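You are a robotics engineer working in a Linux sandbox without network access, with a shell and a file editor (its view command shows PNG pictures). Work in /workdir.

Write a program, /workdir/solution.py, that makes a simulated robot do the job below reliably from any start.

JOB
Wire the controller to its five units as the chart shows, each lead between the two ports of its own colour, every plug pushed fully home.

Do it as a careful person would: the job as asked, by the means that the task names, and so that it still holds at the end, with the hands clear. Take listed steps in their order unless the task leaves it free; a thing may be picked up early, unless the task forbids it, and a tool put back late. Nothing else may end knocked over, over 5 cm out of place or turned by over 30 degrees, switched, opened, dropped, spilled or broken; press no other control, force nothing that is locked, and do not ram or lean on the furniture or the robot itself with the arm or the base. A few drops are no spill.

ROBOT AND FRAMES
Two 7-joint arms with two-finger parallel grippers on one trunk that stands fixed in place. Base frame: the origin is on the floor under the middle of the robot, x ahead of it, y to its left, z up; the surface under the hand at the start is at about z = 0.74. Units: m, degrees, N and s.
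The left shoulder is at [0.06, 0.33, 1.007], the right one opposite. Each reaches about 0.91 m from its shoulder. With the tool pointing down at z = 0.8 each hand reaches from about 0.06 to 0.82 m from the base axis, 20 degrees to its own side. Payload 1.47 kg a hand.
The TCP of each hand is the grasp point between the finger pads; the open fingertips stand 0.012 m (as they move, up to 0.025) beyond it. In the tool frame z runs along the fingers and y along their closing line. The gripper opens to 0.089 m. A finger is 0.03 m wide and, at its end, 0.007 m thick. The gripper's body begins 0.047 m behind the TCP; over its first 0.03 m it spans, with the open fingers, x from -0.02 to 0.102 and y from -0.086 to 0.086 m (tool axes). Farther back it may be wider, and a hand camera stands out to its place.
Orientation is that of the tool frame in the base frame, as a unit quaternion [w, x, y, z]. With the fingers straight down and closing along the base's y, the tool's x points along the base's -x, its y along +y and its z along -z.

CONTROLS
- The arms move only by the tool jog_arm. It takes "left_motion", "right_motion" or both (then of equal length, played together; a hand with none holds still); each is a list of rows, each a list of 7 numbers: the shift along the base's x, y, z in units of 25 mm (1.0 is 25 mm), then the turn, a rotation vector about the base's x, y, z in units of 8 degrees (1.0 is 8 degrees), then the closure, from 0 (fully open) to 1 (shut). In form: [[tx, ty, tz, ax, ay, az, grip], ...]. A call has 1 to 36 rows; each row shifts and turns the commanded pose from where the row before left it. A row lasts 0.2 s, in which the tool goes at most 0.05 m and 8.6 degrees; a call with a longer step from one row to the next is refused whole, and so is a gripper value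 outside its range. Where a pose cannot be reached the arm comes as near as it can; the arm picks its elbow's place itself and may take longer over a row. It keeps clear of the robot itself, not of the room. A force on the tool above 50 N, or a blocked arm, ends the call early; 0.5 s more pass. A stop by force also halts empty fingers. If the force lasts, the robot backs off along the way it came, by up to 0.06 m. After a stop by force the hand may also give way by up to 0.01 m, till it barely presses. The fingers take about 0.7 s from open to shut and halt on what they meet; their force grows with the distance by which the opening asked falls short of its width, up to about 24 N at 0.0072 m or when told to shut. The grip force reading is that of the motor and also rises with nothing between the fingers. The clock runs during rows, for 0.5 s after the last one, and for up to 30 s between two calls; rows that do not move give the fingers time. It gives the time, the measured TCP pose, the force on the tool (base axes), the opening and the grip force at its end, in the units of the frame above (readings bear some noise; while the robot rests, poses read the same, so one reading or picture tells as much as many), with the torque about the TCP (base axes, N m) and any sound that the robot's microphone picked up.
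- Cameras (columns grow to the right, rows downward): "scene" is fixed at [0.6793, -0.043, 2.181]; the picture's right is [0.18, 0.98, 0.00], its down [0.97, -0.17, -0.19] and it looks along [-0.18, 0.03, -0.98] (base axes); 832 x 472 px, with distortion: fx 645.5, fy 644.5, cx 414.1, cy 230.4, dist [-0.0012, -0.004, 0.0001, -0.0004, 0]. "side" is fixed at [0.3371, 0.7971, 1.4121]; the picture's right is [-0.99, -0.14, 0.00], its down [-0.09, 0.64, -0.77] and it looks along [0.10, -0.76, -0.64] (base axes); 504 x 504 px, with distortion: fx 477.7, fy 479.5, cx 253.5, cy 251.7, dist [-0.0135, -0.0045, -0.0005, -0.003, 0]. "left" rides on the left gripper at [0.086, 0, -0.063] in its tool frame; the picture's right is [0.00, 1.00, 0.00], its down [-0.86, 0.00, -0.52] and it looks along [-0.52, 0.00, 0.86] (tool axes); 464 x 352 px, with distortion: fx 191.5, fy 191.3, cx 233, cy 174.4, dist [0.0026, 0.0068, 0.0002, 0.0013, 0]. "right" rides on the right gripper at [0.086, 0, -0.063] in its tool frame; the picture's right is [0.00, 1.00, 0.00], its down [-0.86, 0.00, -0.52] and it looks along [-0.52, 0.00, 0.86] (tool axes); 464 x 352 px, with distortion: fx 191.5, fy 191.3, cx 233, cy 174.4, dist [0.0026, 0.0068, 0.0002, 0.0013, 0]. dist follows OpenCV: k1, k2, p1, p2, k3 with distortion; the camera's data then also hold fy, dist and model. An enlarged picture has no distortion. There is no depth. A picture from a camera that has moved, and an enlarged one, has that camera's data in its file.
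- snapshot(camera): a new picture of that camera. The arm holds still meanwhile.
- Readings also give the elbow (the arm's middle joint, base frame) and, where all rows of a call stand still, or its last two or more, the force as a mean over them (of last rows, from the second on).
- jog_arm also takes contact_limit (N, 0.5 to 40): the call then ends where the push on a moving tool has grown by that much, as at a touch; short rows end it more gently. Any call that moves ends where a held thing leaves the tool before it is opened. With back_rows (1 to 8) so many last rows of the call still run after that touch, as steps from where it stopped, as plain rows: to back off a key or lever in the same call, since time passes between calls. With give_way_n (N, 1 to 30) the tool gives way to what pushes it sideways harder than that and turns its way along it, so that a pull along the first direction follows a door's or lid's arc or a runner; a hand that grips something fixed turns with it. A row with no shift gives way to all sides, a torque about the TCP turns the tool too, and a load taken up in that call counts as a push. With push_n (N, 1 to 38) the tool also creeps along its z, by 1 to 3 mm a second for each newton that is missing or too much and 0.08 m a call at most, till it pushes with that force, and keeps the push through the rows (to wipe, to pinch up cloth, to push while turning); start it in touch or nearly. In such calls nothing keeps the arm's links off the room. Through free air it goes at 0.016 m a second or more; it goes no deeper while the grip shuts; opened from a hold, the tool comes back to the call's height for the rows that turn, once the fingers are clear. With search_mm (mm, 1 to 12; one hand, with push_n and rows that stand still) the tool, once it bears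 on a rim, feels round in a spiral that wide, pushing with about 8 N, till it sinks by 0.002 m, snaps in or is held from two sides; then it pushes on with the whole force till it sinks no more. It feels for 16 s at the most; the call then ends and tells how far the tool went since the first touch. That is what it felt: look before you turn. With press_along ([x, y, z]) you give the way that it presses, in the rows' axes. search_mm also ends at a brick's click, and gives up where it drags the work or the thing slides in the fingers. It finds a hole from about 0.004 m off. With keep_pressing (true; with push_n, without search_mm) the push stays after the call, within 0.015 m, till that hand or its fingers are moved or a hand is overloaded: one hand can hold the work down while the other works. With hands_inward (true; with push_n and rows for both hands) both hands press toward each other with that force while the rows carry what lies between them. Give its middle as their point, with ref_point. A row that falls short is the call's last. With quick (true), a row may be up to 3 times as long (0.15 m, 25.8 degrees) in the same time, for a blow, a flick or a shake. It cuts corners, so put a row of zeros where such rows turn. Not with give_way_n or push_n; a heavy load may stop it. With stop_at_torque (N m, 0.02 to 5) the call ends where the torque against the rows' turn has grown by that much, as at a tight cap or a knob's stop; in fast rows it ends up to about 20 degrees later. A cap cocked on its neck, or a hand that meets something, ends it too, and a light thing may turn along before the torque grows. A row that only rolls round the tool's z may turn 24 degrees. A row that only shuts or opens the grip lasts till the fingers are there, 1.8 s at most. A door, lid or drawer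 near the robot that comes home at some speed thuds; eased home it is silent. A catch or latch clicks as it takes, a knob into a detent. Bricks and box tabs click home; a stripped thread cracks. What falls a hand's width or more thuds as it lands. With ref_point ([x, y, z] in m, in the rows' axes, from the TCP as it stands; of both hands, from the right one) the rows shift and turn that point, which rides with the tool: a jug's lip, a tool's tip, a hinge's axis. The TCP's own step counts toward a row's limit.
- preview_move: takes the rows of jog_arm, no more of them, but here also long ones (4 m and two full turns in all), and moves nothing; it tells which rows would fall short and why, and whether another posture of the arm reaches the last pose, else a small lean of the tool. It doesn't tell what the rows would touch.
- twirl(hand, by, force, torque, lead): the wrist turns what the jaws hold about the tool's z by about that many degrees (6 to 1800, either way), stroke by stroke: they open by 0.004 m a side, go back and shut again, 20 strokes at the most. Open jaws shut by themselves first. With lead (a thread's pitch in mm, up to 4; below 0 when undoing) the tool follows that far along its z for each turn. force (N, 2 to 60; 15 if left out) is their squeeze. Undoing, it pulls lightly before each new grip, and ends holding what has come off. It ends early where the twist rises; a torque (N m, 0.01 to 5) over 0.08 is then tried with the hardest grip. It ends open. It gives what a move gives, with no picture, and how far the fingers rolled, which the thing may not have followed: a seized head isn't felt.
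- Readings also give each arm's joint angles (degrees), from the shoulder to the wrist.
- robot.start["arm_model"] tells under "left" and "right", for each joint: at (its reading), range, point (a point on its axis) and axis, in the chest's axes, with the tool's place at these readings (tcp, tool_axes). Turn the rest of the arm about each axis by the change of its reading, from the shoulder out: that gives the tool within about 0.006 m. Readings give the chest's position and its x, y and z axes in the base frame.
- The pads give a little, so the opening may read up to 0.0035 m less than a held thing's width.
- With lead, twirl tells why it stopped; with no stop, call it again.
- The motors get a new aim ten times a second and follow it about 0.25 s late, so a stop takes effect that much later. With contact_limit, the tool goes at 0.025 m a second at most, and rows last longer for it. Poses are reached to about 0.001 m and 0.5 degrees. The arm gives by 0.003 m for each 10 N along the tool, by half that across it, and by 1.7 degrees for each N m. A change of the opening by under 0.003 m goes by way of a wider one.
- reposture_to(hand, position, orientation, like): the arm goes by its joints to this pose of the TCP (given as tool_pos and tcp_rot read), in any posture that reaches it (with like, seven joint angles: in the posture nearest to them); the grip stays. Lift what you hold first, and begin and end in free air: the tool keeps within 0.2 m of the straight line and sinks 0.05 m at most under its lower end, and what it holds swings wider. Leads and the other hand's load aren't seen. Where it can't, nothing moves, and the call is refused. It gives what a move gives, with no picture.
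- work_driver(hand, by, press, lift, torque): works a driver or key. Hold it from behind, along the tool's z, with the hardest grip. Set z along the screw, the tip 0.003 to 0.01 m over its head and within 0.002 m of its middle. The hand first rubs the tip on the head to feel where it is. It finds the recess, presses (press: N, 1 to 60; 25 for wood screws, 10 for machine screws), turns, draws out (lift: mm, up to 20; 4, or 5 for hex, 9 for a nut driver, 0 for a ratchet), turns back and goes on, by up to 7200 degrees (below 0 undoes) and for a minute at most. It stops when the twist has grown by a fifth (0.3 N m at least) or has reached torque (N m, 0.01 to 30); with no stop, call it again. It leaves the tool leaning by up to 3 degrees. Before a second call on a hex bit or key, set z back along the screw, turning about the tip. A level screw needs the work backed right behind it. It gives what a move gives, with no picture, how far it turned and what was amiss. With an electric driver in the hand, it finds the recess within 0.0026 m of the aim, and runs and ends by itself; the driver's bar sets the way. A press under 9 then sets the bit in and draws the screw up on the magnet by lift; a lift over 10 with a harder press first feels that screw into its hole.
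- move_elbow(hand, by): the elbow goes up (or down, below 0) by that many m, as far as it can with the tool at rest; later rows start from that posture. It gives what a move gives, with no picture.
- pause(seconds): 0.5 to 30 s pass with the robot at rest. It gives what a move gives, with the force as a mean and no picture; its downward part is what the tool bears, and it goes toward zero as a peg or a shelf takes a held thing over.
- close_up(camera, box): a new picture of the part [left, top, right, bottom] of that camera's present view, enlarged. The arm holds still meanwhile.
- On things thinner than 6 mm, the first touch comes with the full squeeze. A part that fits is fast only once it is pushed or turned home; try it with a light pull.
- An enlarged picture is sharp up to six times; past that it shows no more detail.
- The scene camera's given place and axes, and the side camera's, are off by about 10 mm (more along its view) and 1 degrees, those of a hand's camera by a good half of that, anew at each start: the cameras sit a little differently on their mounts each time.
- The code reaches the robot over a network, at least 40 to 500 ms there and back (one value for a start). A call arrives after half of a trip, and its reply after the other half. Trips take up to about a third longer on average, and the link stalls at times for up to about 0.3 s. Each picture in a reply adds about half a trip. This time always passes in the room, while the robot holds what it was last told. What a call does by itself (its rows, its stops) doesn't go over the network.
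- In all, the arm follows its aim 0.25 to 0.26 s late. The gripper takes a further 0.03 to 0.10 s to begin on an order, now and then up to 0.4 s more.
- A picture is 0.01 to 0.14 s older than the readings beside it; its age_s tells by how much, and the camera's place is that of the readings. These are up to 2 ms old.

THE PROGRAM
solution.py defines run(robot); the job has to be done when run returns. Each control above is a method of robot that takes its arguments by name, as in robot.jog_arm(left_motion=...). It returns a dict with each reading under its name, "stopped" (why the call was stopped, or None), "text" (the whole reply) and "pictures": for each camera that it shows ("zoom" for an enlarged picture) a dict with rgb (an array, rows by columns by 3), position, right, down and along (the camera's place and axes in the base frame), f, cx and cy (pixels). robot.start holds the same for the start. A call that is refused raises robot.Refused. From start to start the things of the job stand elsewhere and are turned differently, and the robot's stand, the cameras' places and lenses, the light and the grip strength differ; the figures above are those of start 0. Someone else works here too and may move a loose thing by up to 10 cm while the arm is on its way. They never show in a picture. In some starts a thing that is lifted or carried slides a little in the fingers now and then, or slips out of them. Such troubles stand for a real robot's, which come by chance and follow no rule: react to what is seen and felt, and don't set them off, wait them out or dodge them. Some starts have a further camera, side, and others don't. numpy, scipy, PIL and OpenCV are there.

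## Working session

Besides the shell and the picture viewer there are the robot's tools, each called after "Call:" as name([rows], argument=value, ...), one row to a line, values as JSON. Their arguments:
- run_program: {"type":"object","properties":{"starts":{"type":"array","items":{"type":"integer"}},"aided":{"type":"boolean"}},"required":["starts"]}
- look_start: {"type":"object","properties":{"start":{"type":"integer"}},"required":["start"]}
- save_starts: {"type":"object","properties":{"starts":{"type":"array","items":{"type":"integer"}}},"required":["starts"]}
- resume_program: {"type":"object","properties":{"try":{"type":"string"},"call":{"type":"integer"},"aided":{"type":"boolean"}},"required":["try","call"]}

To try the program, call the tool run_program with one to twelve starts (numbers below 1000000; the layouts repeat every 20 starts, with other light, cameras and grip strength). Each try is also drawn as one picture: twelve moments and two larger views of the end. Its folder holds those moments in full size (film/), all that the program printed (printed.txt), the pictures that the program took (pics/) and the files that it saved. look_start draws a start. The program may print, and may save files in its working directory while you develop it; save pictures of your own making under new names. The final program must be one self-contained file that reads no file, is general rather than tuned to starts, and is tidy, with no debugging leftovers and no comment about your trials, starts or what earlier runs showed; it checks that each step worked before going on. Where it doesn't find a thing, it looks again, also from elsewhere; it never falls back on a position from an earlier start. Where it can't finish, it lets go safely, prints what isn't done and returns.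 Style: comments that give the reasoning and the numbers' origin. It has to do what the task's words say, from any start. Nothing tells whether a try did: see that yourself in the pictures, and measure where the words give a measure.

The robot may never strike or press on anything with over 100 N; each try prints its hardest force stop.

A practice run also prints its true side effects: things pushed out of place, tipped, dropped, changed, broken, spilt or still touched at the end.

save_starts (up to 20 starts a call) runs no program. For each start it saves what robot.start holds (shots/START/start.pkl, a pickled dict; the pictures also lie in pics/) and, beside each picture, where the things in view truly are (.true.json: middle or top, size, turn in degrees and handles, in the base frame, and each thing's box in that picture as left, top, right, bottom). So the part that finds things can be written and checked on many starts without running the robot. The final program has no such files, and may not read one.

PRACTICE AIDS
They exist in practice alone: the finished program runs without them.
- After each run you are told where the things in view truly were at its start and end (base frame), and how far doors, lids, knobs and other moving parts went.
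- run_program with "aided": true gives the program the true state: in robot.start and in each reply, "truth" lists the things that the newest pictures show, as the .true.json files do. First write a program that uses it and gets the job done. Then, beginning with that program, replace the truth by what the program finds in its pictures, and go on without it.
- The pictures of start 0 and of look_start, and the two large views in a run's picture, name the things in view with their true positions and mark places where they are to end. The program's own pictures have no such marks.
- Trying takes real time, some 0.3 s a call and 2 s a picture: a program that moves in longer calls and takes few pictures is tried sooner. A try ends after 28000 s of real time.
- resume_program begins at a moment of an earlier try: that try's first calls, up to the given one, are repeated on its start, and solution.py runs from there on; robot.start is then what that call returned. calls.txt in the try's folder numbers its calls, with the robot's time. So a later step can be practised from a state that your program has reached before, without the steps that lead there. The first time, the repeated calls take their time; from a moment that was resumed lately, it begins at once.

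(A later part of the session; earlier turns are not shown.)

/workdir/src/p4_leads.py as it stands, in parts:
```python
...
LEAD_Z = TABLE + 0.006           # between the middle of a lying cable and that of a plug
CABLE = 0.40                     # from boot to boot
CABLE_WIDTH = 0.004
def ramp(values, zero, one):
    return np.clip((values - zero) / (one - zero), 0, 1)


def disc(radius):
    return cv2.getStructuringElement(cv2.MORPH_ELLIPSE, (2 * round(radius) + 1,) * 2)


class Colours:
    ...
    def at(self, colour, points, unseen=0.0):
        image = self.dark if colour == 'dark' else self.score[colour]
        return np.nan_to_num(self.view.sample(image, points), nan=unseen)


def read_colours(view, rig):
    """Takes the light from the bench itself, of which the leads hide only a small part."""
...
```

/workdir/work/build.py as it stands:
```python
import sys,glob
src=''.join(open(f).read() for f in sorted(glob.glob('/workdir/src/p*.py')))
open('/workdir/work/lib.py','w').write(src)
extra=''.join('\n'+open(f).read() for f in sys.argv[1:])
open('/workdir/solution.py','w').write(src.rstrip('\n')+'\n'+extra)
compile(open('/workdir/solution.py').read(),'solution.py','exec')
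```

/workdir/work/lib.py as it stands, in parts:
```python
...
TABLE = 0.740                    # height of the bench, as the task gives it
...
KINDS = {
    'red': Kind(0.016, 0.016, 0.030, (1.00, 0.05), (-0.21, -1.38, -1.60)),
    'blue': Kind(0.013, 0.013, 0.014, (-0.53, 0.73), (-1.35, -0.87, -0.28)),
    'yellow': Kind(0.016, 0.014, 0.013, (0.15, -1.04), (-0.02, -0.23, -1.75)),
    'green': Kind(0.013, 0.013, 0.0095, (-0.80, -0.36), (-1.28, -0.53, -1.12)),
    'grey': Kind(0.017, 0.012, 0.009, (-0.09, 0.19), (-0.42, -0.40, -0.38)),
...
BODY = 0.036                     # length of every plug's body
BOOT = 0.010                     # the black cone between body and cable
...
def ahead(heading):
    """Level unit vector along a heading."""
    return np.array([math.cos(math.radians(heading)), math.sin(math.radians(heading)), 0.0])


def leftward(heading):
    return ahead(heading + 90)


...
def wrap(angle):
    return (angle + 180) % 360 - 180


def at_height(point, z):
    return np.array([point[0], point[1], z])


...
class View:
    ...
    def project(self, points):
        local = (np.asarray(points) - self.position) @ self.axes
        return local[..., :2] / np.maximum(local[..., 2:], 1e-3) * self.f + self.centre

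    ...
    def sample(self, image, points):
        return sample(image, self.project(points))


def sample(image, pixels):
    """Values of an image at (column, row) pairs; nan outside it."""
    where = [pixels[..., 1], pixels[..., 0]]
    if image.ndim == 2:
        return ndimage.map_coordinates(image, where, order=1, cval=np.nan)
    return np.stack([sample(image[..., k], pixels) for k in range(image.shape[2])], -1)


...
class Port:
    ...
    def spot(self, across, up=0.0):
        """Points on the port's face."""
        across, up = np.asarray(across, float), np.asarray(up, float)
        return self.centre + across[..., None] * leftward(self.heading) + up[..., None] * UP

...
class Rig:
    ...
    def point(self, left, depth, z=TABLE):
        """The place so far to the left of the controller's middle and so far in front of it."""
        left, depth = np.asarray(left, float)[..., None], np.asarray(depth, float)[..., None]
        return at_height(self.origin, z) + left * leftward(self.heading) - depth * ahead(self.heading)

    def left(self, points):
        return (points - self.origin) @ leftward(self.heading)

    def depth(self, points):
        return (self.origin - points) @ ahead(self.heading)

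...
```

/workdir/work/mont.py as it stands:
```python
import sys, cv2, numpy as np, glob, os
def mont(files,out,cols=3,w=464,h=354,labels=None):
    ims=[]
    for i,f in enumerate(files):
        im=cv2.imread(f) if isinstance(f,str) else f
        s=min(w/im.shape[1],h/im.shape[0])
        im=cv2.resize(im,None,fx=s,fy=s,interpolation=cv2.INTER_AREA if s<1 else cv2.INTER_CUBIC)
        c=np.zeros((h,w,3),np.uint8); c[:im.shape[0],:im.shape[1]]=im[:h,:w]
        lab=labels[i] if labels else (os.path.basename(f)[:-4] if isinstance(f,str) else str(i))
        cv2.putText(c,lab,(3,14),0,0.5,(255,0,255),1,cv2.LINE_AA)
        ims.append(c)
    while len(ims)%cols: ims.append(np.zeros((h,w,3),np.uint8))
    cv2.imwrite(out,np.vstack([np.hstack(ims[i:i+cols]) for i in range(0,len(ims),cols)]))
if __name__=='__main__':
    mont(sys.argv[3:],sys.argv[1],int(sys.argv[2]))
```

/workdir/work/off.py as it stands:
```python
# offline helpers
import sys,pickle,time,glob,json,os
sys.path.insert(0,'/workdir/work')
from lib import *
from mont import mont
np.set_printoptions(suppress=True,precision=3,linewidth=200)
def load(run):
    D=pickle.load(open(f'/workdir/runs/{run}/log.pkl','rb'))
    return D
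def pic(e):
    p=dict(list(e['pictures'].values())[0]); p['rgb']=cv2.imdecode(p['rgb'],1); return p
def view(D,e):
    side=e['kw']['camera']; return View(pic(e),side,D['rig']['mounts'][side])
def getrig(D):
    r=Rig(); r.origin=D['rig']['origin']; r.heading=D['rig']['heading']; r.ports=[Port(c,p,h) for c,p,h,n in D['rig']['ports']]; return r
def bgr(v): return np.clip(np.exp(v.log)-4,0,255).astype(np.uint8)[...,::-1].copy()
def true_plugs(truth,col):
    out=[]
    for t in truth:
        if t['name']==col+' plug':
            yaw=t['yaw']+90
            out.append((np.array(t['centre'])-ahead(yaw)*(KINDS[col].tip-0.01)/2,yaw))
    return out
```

View /workdir/work/m.png

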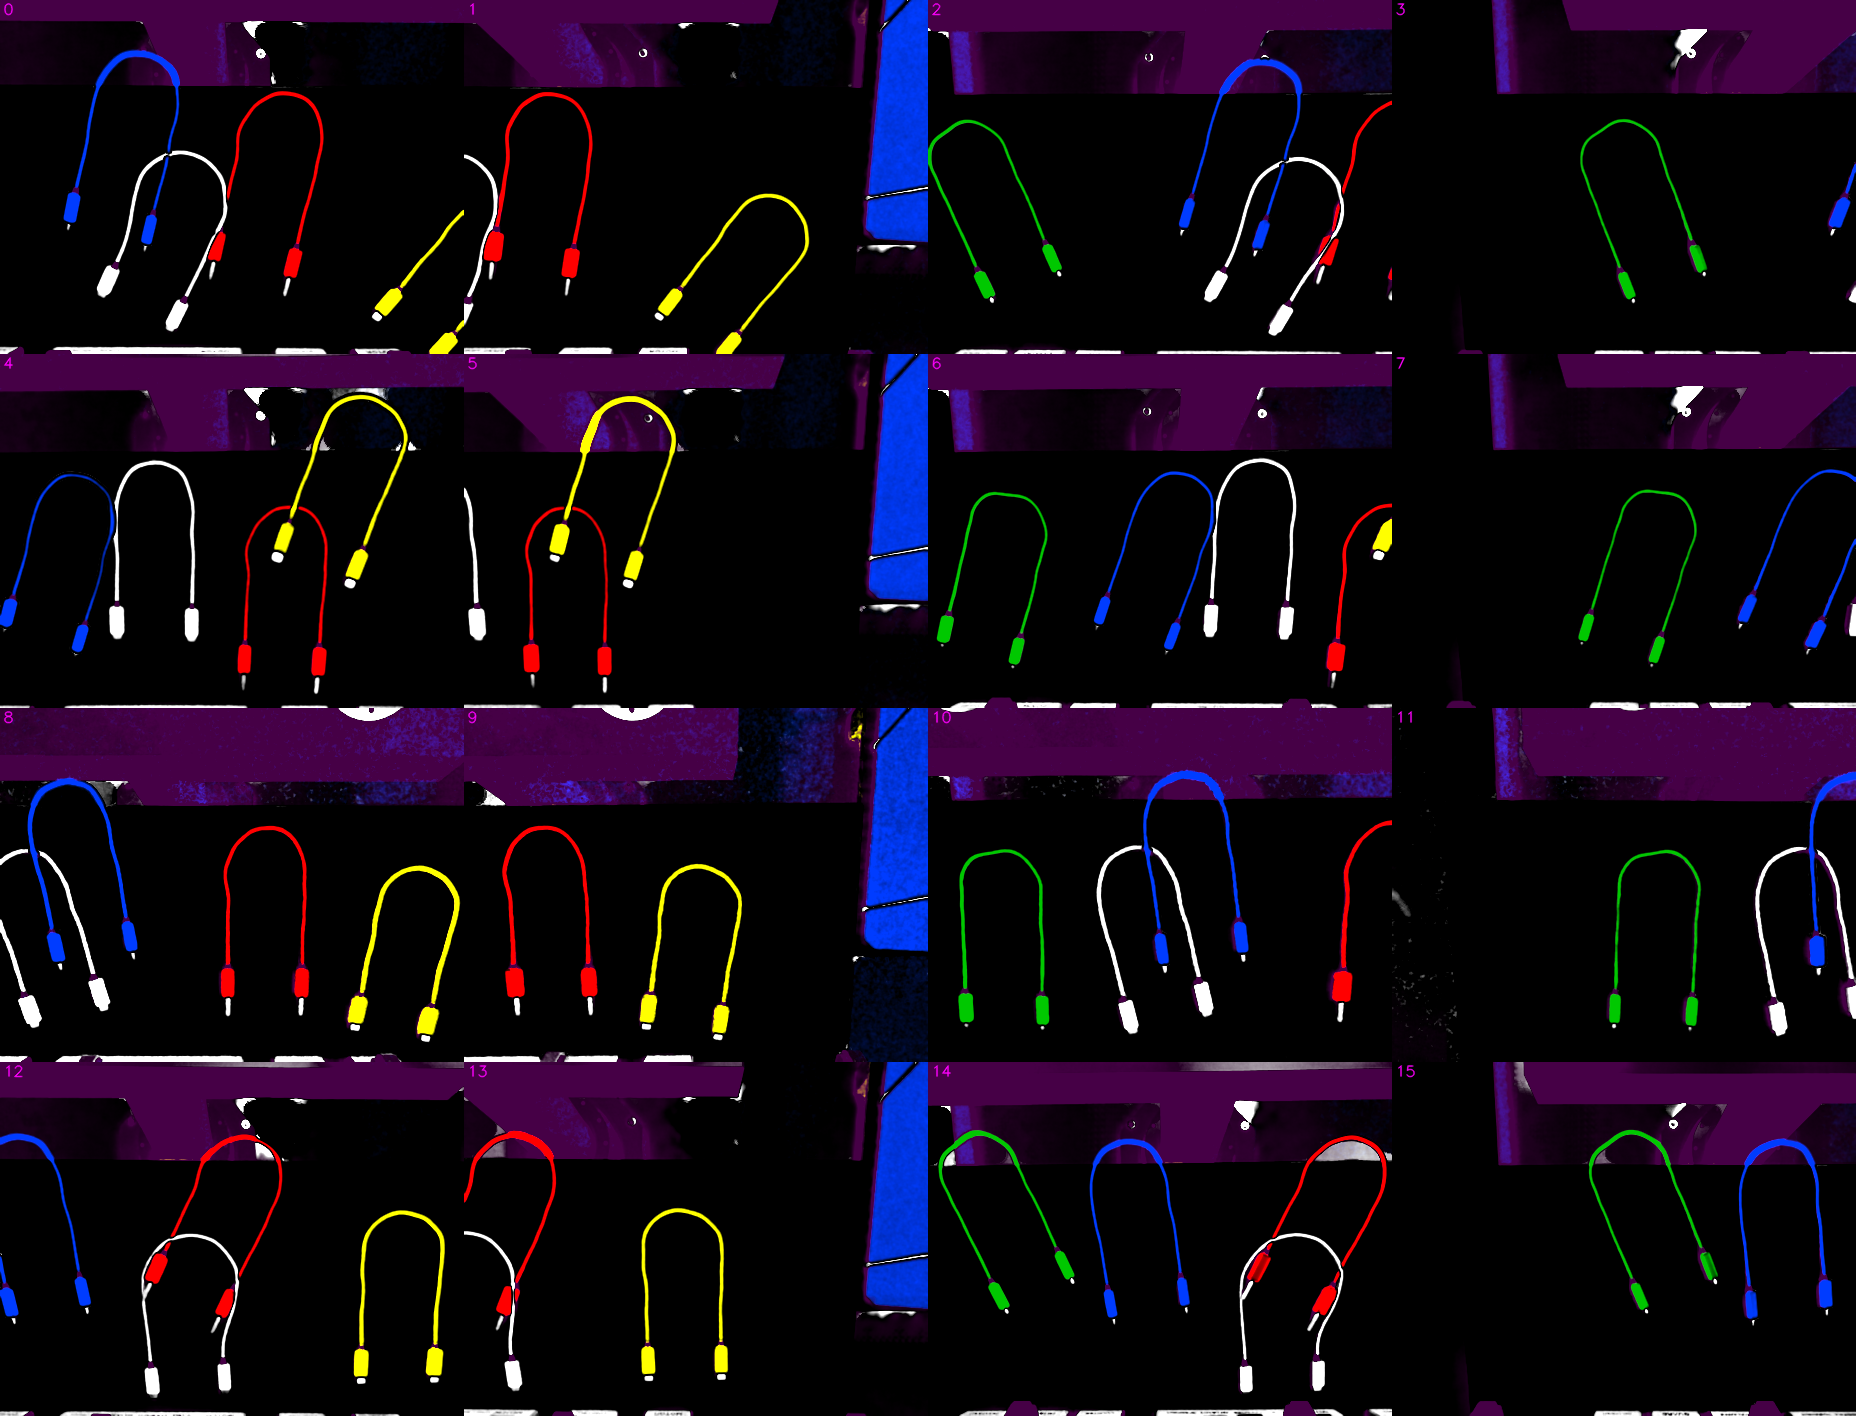

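```bash
cd /workdir && cat >> src/p4_leads.py <<'E'
@dataclass
class Plug:
    centre: np.ndarray           # of its body
    heading: float
    port: Port = None            # the port that it sits in

    def along(self, distance):
        return self.centre + np.asarray(distance, float)[..., None] * ahead(self.heading)


def seated(port):
    """The plug that would sit home in a port."""
    return Plug(port.centre - BODY / 2 * ahead(port.heading), port.heading, port)


def level_grid(centre, xs, ys):
    return centre + np.stack(np.broadcast_arrays(xs[:, None], ys[None, :], 0.0), -1)


def match_plug(colours, colour, near, reach):
    """The best fitting plug within reach of a point, as (score, plug).

    Seen from any side, a body's outline is even about its middle. So the picture is laid
    onto the level of that middle and compared with a body and a boot at every heading."""
    kind = KINDS[colour]
    size = round(reach * 1000) + 36
    steps = np.arange(-size, size + 1) / 1000
    grid = level_grid(at_height(near, TABLE + kind.height / 2), steps, steps)
    paint, dark = colours.at(colour, grid), colours.at('dark', grid)
    # The metal tip cannot be told from a grey body, so there it counts as a part of it.
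    front = BODY / 2 + (kind.tip if colour == 'grey' else 0)
    offsets = level_grid(0, *[np.arange(-36, 37) / 1000] * 2)
    headings, fits = np.arange(0, 360, 5), []
    for heading in headings:
        a, b = offsets @ ahead(heading), abs(offsets @ leftward(heading))
        outside = np.maximum(np.maximum(a - front, -BODY / 2 - a), b - kind.width / 2)
        body = ramp(outside, 0.001, -0.003)
        rim = ramp(abs(outside - 0.005), 0.004, 0.001)
        boot = ramp(np.hypot(a + BODY / 2 + 0.004, b), 0.005, 0.002)
        fits.append(sum(cv2.matchTemplate(np.float32(image), np.float32(shape), cv2.TM_CCORR)
                        for image, shape in ((paint, body / body.sum() - rim / rim.sum()),
                                             (dark, 0.5 * boot / boot.sum()))))
    fits = np.array(fits)
    k, i, j = np.unravel_index(fits.argmax(), fits.shape)
    # The mean of all fits that are nearly as good is finer than the grid.
    turns, xs, ys = np.meshgrid(wrap(headings - headings[k]), steps[36:-36], steps[36:-36],
                                indexing='ij')
    weight = np.maximum(fits - fits.max() + 0.06, 0) * (abs(turns) < 30)
    weight *= np.hypot(xs - steps[36 + i], ys - steps[36 + j]) < 0.008
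    turn, x, y = (np.average(values, weights=weight) for values in (turns, xs, ys))
    return float(fits.max()), Plug(grid[size, size] + [x, y, 0], wrap(headings[k] + turn))


def find_plugs(colours, colour, rig):
    """All that looks like a loose plug of one colour in a view, as (score, plug)."""
    grid = rig.point(np.arange(-0.66, 0.66, 0.002)[:, None], np.arange(-0.2, 0.35, 0.002), LEAD_Z)
    paint = colours.at(colour, grid)
    beside_rig = abs(rig.left(grid)) > max(abs(rig.left(port.centre)) for port in rig.ports) + 0.05
    paint *= (rig.depth(grid) > 0.003) | beside_rig
    # Only a body fills most of a 14 mm disc; a cable fills half of it at the most.
    filled = cv2.filter2D(paint, -1, disc(3) / disc(3).sum())
    blobs, count = ndimage.label(filled > 0.68)
    spots = [grid[blobs == k + 1] for k in range(count)]
    spots = sorted((spot for spot in spots if len(spot) < 500), key=len)[-5:]
    return [match_plug(colours, colour, spot.mean(0), 0.016) for spot in spots]


def trace_cable(colours, colour, first, second):
    """The smooth line of a cable's length from one plug's boot to the other's that keeps
    best to its colour. The best few hundred lines are grown together, step by step."""
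    step = 0.008
    turns = np.radians([0, 3, -3, 7, -7, 12, -12, 19, -19, 28, -28])
    start, goal = (plug.along(-BODY / 2 - BOOT) for plug in (first, second))
    view = colours.view
    score = cv2.GaussianBlur(colours.score[colour], (0, 0), 1.0)
    points, angles = start[None], np.radians([first.heading + 180])
    costs, history, best = np.zeros(1), [], (np.inf, None, None)
    for count in range(1, round(1.12 * CABLE / step)):
        parents = np.repeat(np.arange(len(points)), len(turns))
        turn = np.tile(turns, len(points))
        angles = angles[parents] + turn
        strides = step * np.stack([np.cos(angles), np.sin(angles), 0 * angles], -1)
        points = points[parents] + strides
        # From a port the cable comes down to the bench within about 0.13 m.
        points[:, 2] = LEAD_Z + max(
            (plug.centre[2] - LEAD_Z) * (1 + math.cos(math.pi * min(max(run, 0) / 0.13, 1))) / 2
            for plug, run in ((first, count * step), (second, CABLE - count * step)))
        seen = np.nan_to_num(view.sample(score, np.array([points, points - strides / 2])), nan=0.4)
        costs = costs[parents] + 1 - seen.mean(0) + 1.2 * turn ** 2
        gaps = np.linalg.norm((points - goal)[:, :2], axis=1)
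        ranks = costs + 300 * np.maximum(gaps - (1.1 * CABLE - count * step), 0)
        order = np.argsort(ranks)
        cells = np.round(np.c_[points[order, :2] / 0.003, angles[order] / 0.15])
        keep = order[np.sort(np.unique(cells, axis=0, return_index=True)[1])[:400]]
        points, angles, costs = points[keep], angles[keep], costs[keep]
        history.append((points, parents[keep]))
        totals = (costs + 400 * gaps[keep] + 40 * abs(count * step - CABLE)
                  + 3 * (1 - np.cos(angles - math.radians(second.heading))))
        if totals.min() < best[0]:
            best = totals.min(), count, totals.argmin()
    line, index = [], best[2]
    for points, parents in history[best[1] - 1::-1]:
        line.append(points[index])
        index = parents[index]
    return np.array([start, *line[:0:-1], goal])


def resample(line, spacing=0.002):
    run = np.r_[0, np.cumsum(np.linalg.norm(np.diff(line, axis=0), axis=1))]
    stations = np.linspace(0, run[-1], round(run[-1] / spacing) + 2)
    return np.stack([np.interp(stations, run, column) for column in line.T], -1)


class Lead:
    """Two plugs and a cable, as one line of points from tip to tip with a radius each."""

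    def __init__(self, colour, plugs, cable):
        self.colour, self.plugs = colour, plugs
        kind = KINDS[colour]
        stations = np.arange(-BODY / 2 - BOOT, BODY / 2 + kind.tip, 0.002)
        radii = np.where(abs(stations) <= BODY / 2, kind.width / 2, 0.004)
        cable = resample(cable)
        self.line = np.vstack([plugs[0].along(stations)[::-1], cable, plugs[1].along(stations)])
        self.radius = np.r_[radii[::-1], np.full(len(cable), CABLE_WIDTH / 2), radii]
        self.is_cable = self.radius == CABLE_WIDTH / 2
        self.covers = {}         # colour of a lead that lies on this one -> how it winds

    @property
    def wired(self):
        return all(plug.port for plug in self.plugs)

    def clearance(self, points):
        """Level distance of each point from this lead's surface, and the nearest station."""
        distance, station = cKDTree(self.line[:, :2]).query(points[..., :2])
        return distance - self.radius[station], station

    def tangents(self):
        tangents = np.gradient(ndimage.gaussian_filter1d(self.line[:, :2], 2, axis=0), axis=0)
        return tangents / np.linalg.norm(tangents, axis=1, keepdims=True)


def contacts(first, second):
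    """The stretches where two leads cross or touch, as pairs of arrays of stations."""
    gap, nearest = second.clearance(first.line)
    stretches, count = ndimage.label(gap - first.radius < 0.003)
    found = [np.flatnonzero(stretches == k + 1) for k in range(count)]
    return [(own, np.arange(nearest[own].min(), nearest[own].max() + 1)) for own in found]


def least_width(colours, lead, stations):
    """How much of a cable's width shows where it shows least, round about these stations."""
    stations = np.arange(max(stations[0] - 5, 0), min(stations[-1] + 6, len(lead.line)))
    # The boot is black, and its end is known only to some millimetres.
    stations = stations[ndimage.binary_erosion(lead.is_cable, iterations=2)[stations]]
    if not len(stations):
        return np.inf
    normals = lead.tangents()[stations] @ np.array([[0, 1, 0], [-1, 0, 0]])
    offsets = np.arange(-0.007, 0.007, 0.00025)
    points = lead.line[stations, None] + offsets[:, None] * normals[:, None]
    return colours.at(lead.colour, points, unseen=1).sum(1).min() * 0.00025 / CABLE_WIDTH


def winding(lower, upper, stations):
    """+1 or -1 where the lower lead passes under the upper one, 0 where it turns back."""
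    ends = lower.line[[max(stations[0] - 1, 0), min(stations[-1] + 1, len(lower.line) - 1)]]
    nearest = upper.clearance(ends)[1]
    away, tangents = (ends - upper.line[nearest])[:, :2], upper.tangents()[nearest]
    sides = np.sign(tangents[:, 0] * away[:, 1] - tangents[:, 1] * away[:, 0])
    return round((sides[1] - sides[0]) / 2)


def lower_one(colours, leads, stretches):
    """Which of two leads in contact lies beneath (0 or 1), or None if they only touch."""
    widths = [least_width(colours, *pair) for pair in zip(leads, stretches)]
    if min(widths) < 0.45:
        return int(np.argmin(widths))
    for k in (0, 1):
        # A cable that shows in full where it passes a plug lies on that plug.
        gap, nearest = leads[k].clearance(leads[1 - k].line[stretches[1 - k]])
        if np.any((gap < 0.001) & ~leads[k].is_cable[nearest]):
            return k
    return None


E
cat > work/t_leads.py <<'E'
import sys; sys.path.insert(0,'/workdir/work')
from off import *
COL={'red':(0,0,255),'blue':(255,60,0),'yellow':(0,255,255),'green':(0,200,0),'grey':(255,255,255)}
ims=[]
for s in (0,2,18,19):
    D=load(f'010_start{s}'); rig=getrig(D); truth=json.load(open(f'shots/{s}/pics/000_scene.true.json'))['things']
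    for e in [e for e in D['log'] if e['tag']=='wide']:
        v=view(D,e);C=read_colours(v,rig); im=bgr(v); t=time.time(); out=''; leads=[]
        for c in KINDS:
            F=find_plugs(C,c,rig); T=true_plugs(truth,c)
            for sc,p in F:
                tp,ty=min(T,key=lambda x:np.linalg.norm(x[0]-p.centre))
                d=(p.centre-tp)*1e3
                out+=f' {c}:{sc:.2f}({d@ahead(ty):.1f},{d@leftward(ty):.1f},{wrap(p.heading-ty):.0f})'
            P=[p for sc,p in sorted(F,key=lambda x:-x[0])[:2]]
            if len(P)==2:
                cab=trace_cable(C,c,*P); L=Lead(c,P,cab); leads.append(L)
                out+=f' len {np.linalg.norm(np.diff(cab,axis=0),axis=1).sum():.3f}'
                cv2.polylines(im,[np.round(v.project(L.line)*16).astype(np.int32)],False,(255,0,255),1,cv2.LINE_AA,4)
        for a,b in itertools.combinations(leads,2):
            for st in contacts(a,b):
                k=lower_one(C,(a,b),st)
                out+=f' [{a.colour}/{b.colour} {least_width(C,a,st[0]):.2f} {least_width(C,b,st[1]):.2f} lower {None if k is None else ((a,b)[k].colour,winding((a,b)[k],(a,b)[1-k],st[k]))}]'
        print(s,round(time.time()-t,1),out); ims.append(im)
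mont(ims,'work/m.png',4)
E
python3 work/build.py; python3 work/t_leads.py
```

```text
0 1.9  red:1.11(1.4,1.6,-3) red:1.40(-0.0,0.6,1) len 0.411 blue:0.59(-172.4,9.9,151) blue:1.13(-193.3,-18.7,44) blue:1.37(0.1,0.8,-1) blue:1.40(0.2,0.9,-1) len 0.409 yellow:1.20(-2.9,-1.2,-3) yellow:1.28(-2.4,0.4,1) len 0.417 grey:0.29(-118.8,258.6,56) grey:1.41(0.0,1.0,0) grey:1.40(-0.1,0.2,-2) len 0.412 [red/grey 0.00 0.39 lower ('red', 0)] [blue/grey 0.00 0.22 lower ('blue', 1)]
0 1.2  red:1.39(0.6,0.4,-2) red:1.33(0.2,1.4,-2) len 0.411 yellow:1.35(-1.5,-0.2,-0) yellow:1.39(-0.8,0.7,1) len 0.410 grey:0.16(-138.4,253.4,-16) grey:0.81(-1.0,9.1,17) len 0.434 [red/grey 1.14 0.00 lower ('grey', -1)] [red/grey 1.24 0.00 lower ('grey', 1)] [red/grey 0.93 1.07 lower None] [red/grey 1.22 1.05 lower None] [red/grey inf 0.82 lower None] [yellow/grey 1.27 0.00 lower ('grey', 0)]
0 1.5  red:1.00(-1.5,2.5,11) blue:0.77(-195.2,-26.0,-114) blue:1.10(-172.2,6.0,-12) blue:1.36(-0.6,0.7,1) blue:1.37(-0.9,1.0,2) len 0.408 green:1.41(-0.7,0.3,-0) green:1.40(-0.2,0.3,-1) len 0.409 grey:1.38(-0.8,0.7,2) grey:1.39(-0.9,2.1,3) len 0.417 [blue/grey 0.03 0.15 lower ('blue', -1)]
0 0.6  blue:1.38(-2.1,0.8,3) green:1.40(-0.9,0.5,3) green:1.43(-0.2,0.1,2) len 0.413 grey:0.47(17.1,12.2,95)
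2 1.9  red:1.37(-1.5,-1.2,0) red:1.39(-1.9,-0.9,2) len 0.412 blue:1.35(-1.4,-1.4,-2) blue:1.36(-1.2,-1.9,-2) len 0.414 yellow:1.22(-2.4,-1.0,1) yellow:1.33(-2.4,-1.5,1) len 0.395 grey:0.16(-233.0,265.1,92) grey:0.31(-65.6,212.5,8) grey:0.27(-95.7,102.7,72) grey:1.29(-1.1,-1.1,0) grey:1.32(-1.6,-1.3,-1) len 0.411 [red/yellow 0.00 1.18 lower ('red', -1)] [blue/grey 0.73 0.35 lower ('grey', 0)]
2 1.5  red:1.35(-1.7,-1.2,-1) red:1.32(-1.9,-1.1,-2) len 0.412 yellow:1.06(-133.0,0.1,13) yellow:1.30(-1.6,-2.0,-2) yellow:1.32(-1.6,-1.4,-2) len 0.399 grey:0.56(-45.2,558.7,52) grey:0.20(-63.7,202.2,72) grey:1.32(-1.8,-1.0,-3) len 0.542 [red/yellow 0.00 1.32 lower ('red', 1)] [red/grey 0.70 0.00 lower ('grey', -1)] [red/grey 1.02 0.00 lower ('grey', 1)] [yellow/grey inf 0.00 lower ('grey', 0)] [yellow/grey inf 0.00 lower ('grey', 1)]
2 1.5  red:1.31(-2.4,-1.4,3) blue:1.38(-2.1,-1.3,1) blue:1.38(-1.8,-2.1,-1) len 0.410 yellow:0.99(-2.3,-3.1,7) green:1.43(-1.2,-1.4,-0) green:1.39(-0.6,-1.5,-1) len 0.415 grey:0.43(-87.7,123.5,58) grey:1.39(-1.9,-0.4,4) grey:1.39(-1.8,-0.8,2) len 0.410 [blue/grey 0.78 0.39 lower ('grey', 0)]
2 0.9  blue:1.37(-2.3,-2.2,2) blue:1.37(-3.0,-1.8,3) len 0.403 green:1.41(-1.4,-1.4,2) green:1.40(-0.9,-1.7,0) len 0.413 grey:0.76(-0.5,-5.0,6)
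18 2.4  red:1.41(-0.4,0.3,-0) red:1.39(-0.7,0.5,1) len 0.409 blue:0.95(-187.4,-12.9,31) blue:0.52(-138.3,1.3,-178) blue:0.99(-196.7,30.8,-52) blue:1.35(-0.9,0.5,-0) blue:1.27(-0.9,0.7,1) len 0.408 yellow:0.46(-133.4,-3.4,177) yellow:0.61(-49.6,-2.2,179) yellow:0.48(-118.5,-2.0,173) yellow:1.28(-0.2,-0.1,1) yellow:1.20(0.1,-0.9,0) len 0.410 grey:0.49(186.5,446.9,50) grey:0.44(52.6,171.6,4) grey:0.71(-47.0,2.6,173) grey:1.39(-0.3,0.2,1) grey:1.29(-0.4,0.2,2) len 0.408 [blue/grey 1.43 0.00 lower ('grey', -1)]
18 1.4  red:0.82(-46.1,2.7,178) red:1.36(-1.2,0.7,-2) red:1.18(-1.5,1.2,-2) len 0.409 yellow:0.83(-45.9,0.5,180) yellow:1.33(-0.6,-0.0,1) yellow:1.34(-1.3,-0.0,-0) len 0.411 grey:0.28(54.6,177.2,-28) grey:0.89(-201.1,235.3,-102) len 0.399 [red/grey 1.13 0.00 lower ('grey', 1)] [red/grey inf 0.00 lower ('grey', -1)]
18 1.5  red:1.24(-0.4,0.7,4) blue:1.00(-196.7,27.5,-50) blue:1.14(-186.4,-14.7,28) blue:1.34(-0.7,0.5,1) blue:1.39(-0.8,0.8,3) len 0.406 green:1.38(-1.2,0.5,1) green:1.35(-0.6,1.0,0) len 0.412 grey:1.42(0.2,0.6,3) grey:1.39(0.2,0.3,3) len 0.412 [blue/grey 0.89 0.00 lower ('grey', -1)]
18 1.2  blue:1.05(-194.9,21.8,-46) blue:1.32(0.0,0.1,1) len 0.202 green:1.39(-0.2,0.3,1) green:1.38(-0.9,0.5,2) len 0.412 grey:1.08(1.2,-2.8,-2) grey:1.39(1.1,1.0,5) len 0.415 [blue/grey 1.14 0.00 lower ('grey', -1)]
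19 1.8  red:0.90(-168.1,3.9,136) red:1.29(-1.0,0.1,2) red:1.38(-1.6,-0.9,-2) len 0.410 blue:0.75(-189.0,-10.4,33) blue:1.36(-2.4,0.3,-1) blue:1.36(-2.0,0.7,-2) len 0.398 yellow:1.34(-1.8,0.1,2) yellow:1.26(-1.6,0.1,2) len 0.411 grey:1.35(-1.2,0.6,0) grey:1.36(-1.5,-0.1,-1) len 0.414 [red/grey inf 0.69 lower ('red', -1)] [red/grey inf 0.62 lower None] [red/grey inf 0.33 lower ('grey', 0)] [red/grey 0.99 0.64 lower None] [red/grey 0.00 0.51 lower ('red', 1)] [red/grey 0.00 0.49 lower ('red', -1)]
19 1.0  red:0.53(-172.3,10.8,-49) red:1.07(-204.1,-32.7,-91) red:1.07(-1.7,-0.1,-12) len 0.183 yellow:1.36(-2.0,0.2,1) yellow:1.39(-2.5,0.2,-0) len 0.410 grey:1.38(-1.5,0.8,-3)
19 2.0  red:1.18(-2.6,-0.3,3) red:1.36(-2.9,0.8,2) len 0.405 blue:0.85(-198.5,32.7,-58) blue:1.02(-191.0,-14.8,-130) blue:1.40(-1.9,0.1,0) blue:1.40(-1.3,0.2,-1) len 0.408 green:1.39(-2.4,-0.0,-1) green:1.39(-2.5,0.9,-1) len 0.406 grey:0.62(-120.7,1.9,-17) grey:0.64(-294.7,55.3,75) grey:0.76(-327.0,-381.2,-70) grey:1.33(-1.4,0.6,3) grey:1.40(-0.8,2.0,5) len 0.423 [red/grey inf 0.68 lower None] [red/grey 0.00 0.76 lower ('red', -1)] [red/grey 0.00 0.63 lower ('red', 1)] [red/grey inf 0.86 lower ('red', 0)]
19 1.0  blue:0.95(-194.8,-19.6,42) blue:1.13(-198.5,28.2,110) blue:1.39(-1.5,0.5,3) blue:1.41(-2.0,0.7,3) len 0.409 green:1.25(-2.3,-0.2,1) green:1.42(-2.2,0.9,1) len 0.409
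```

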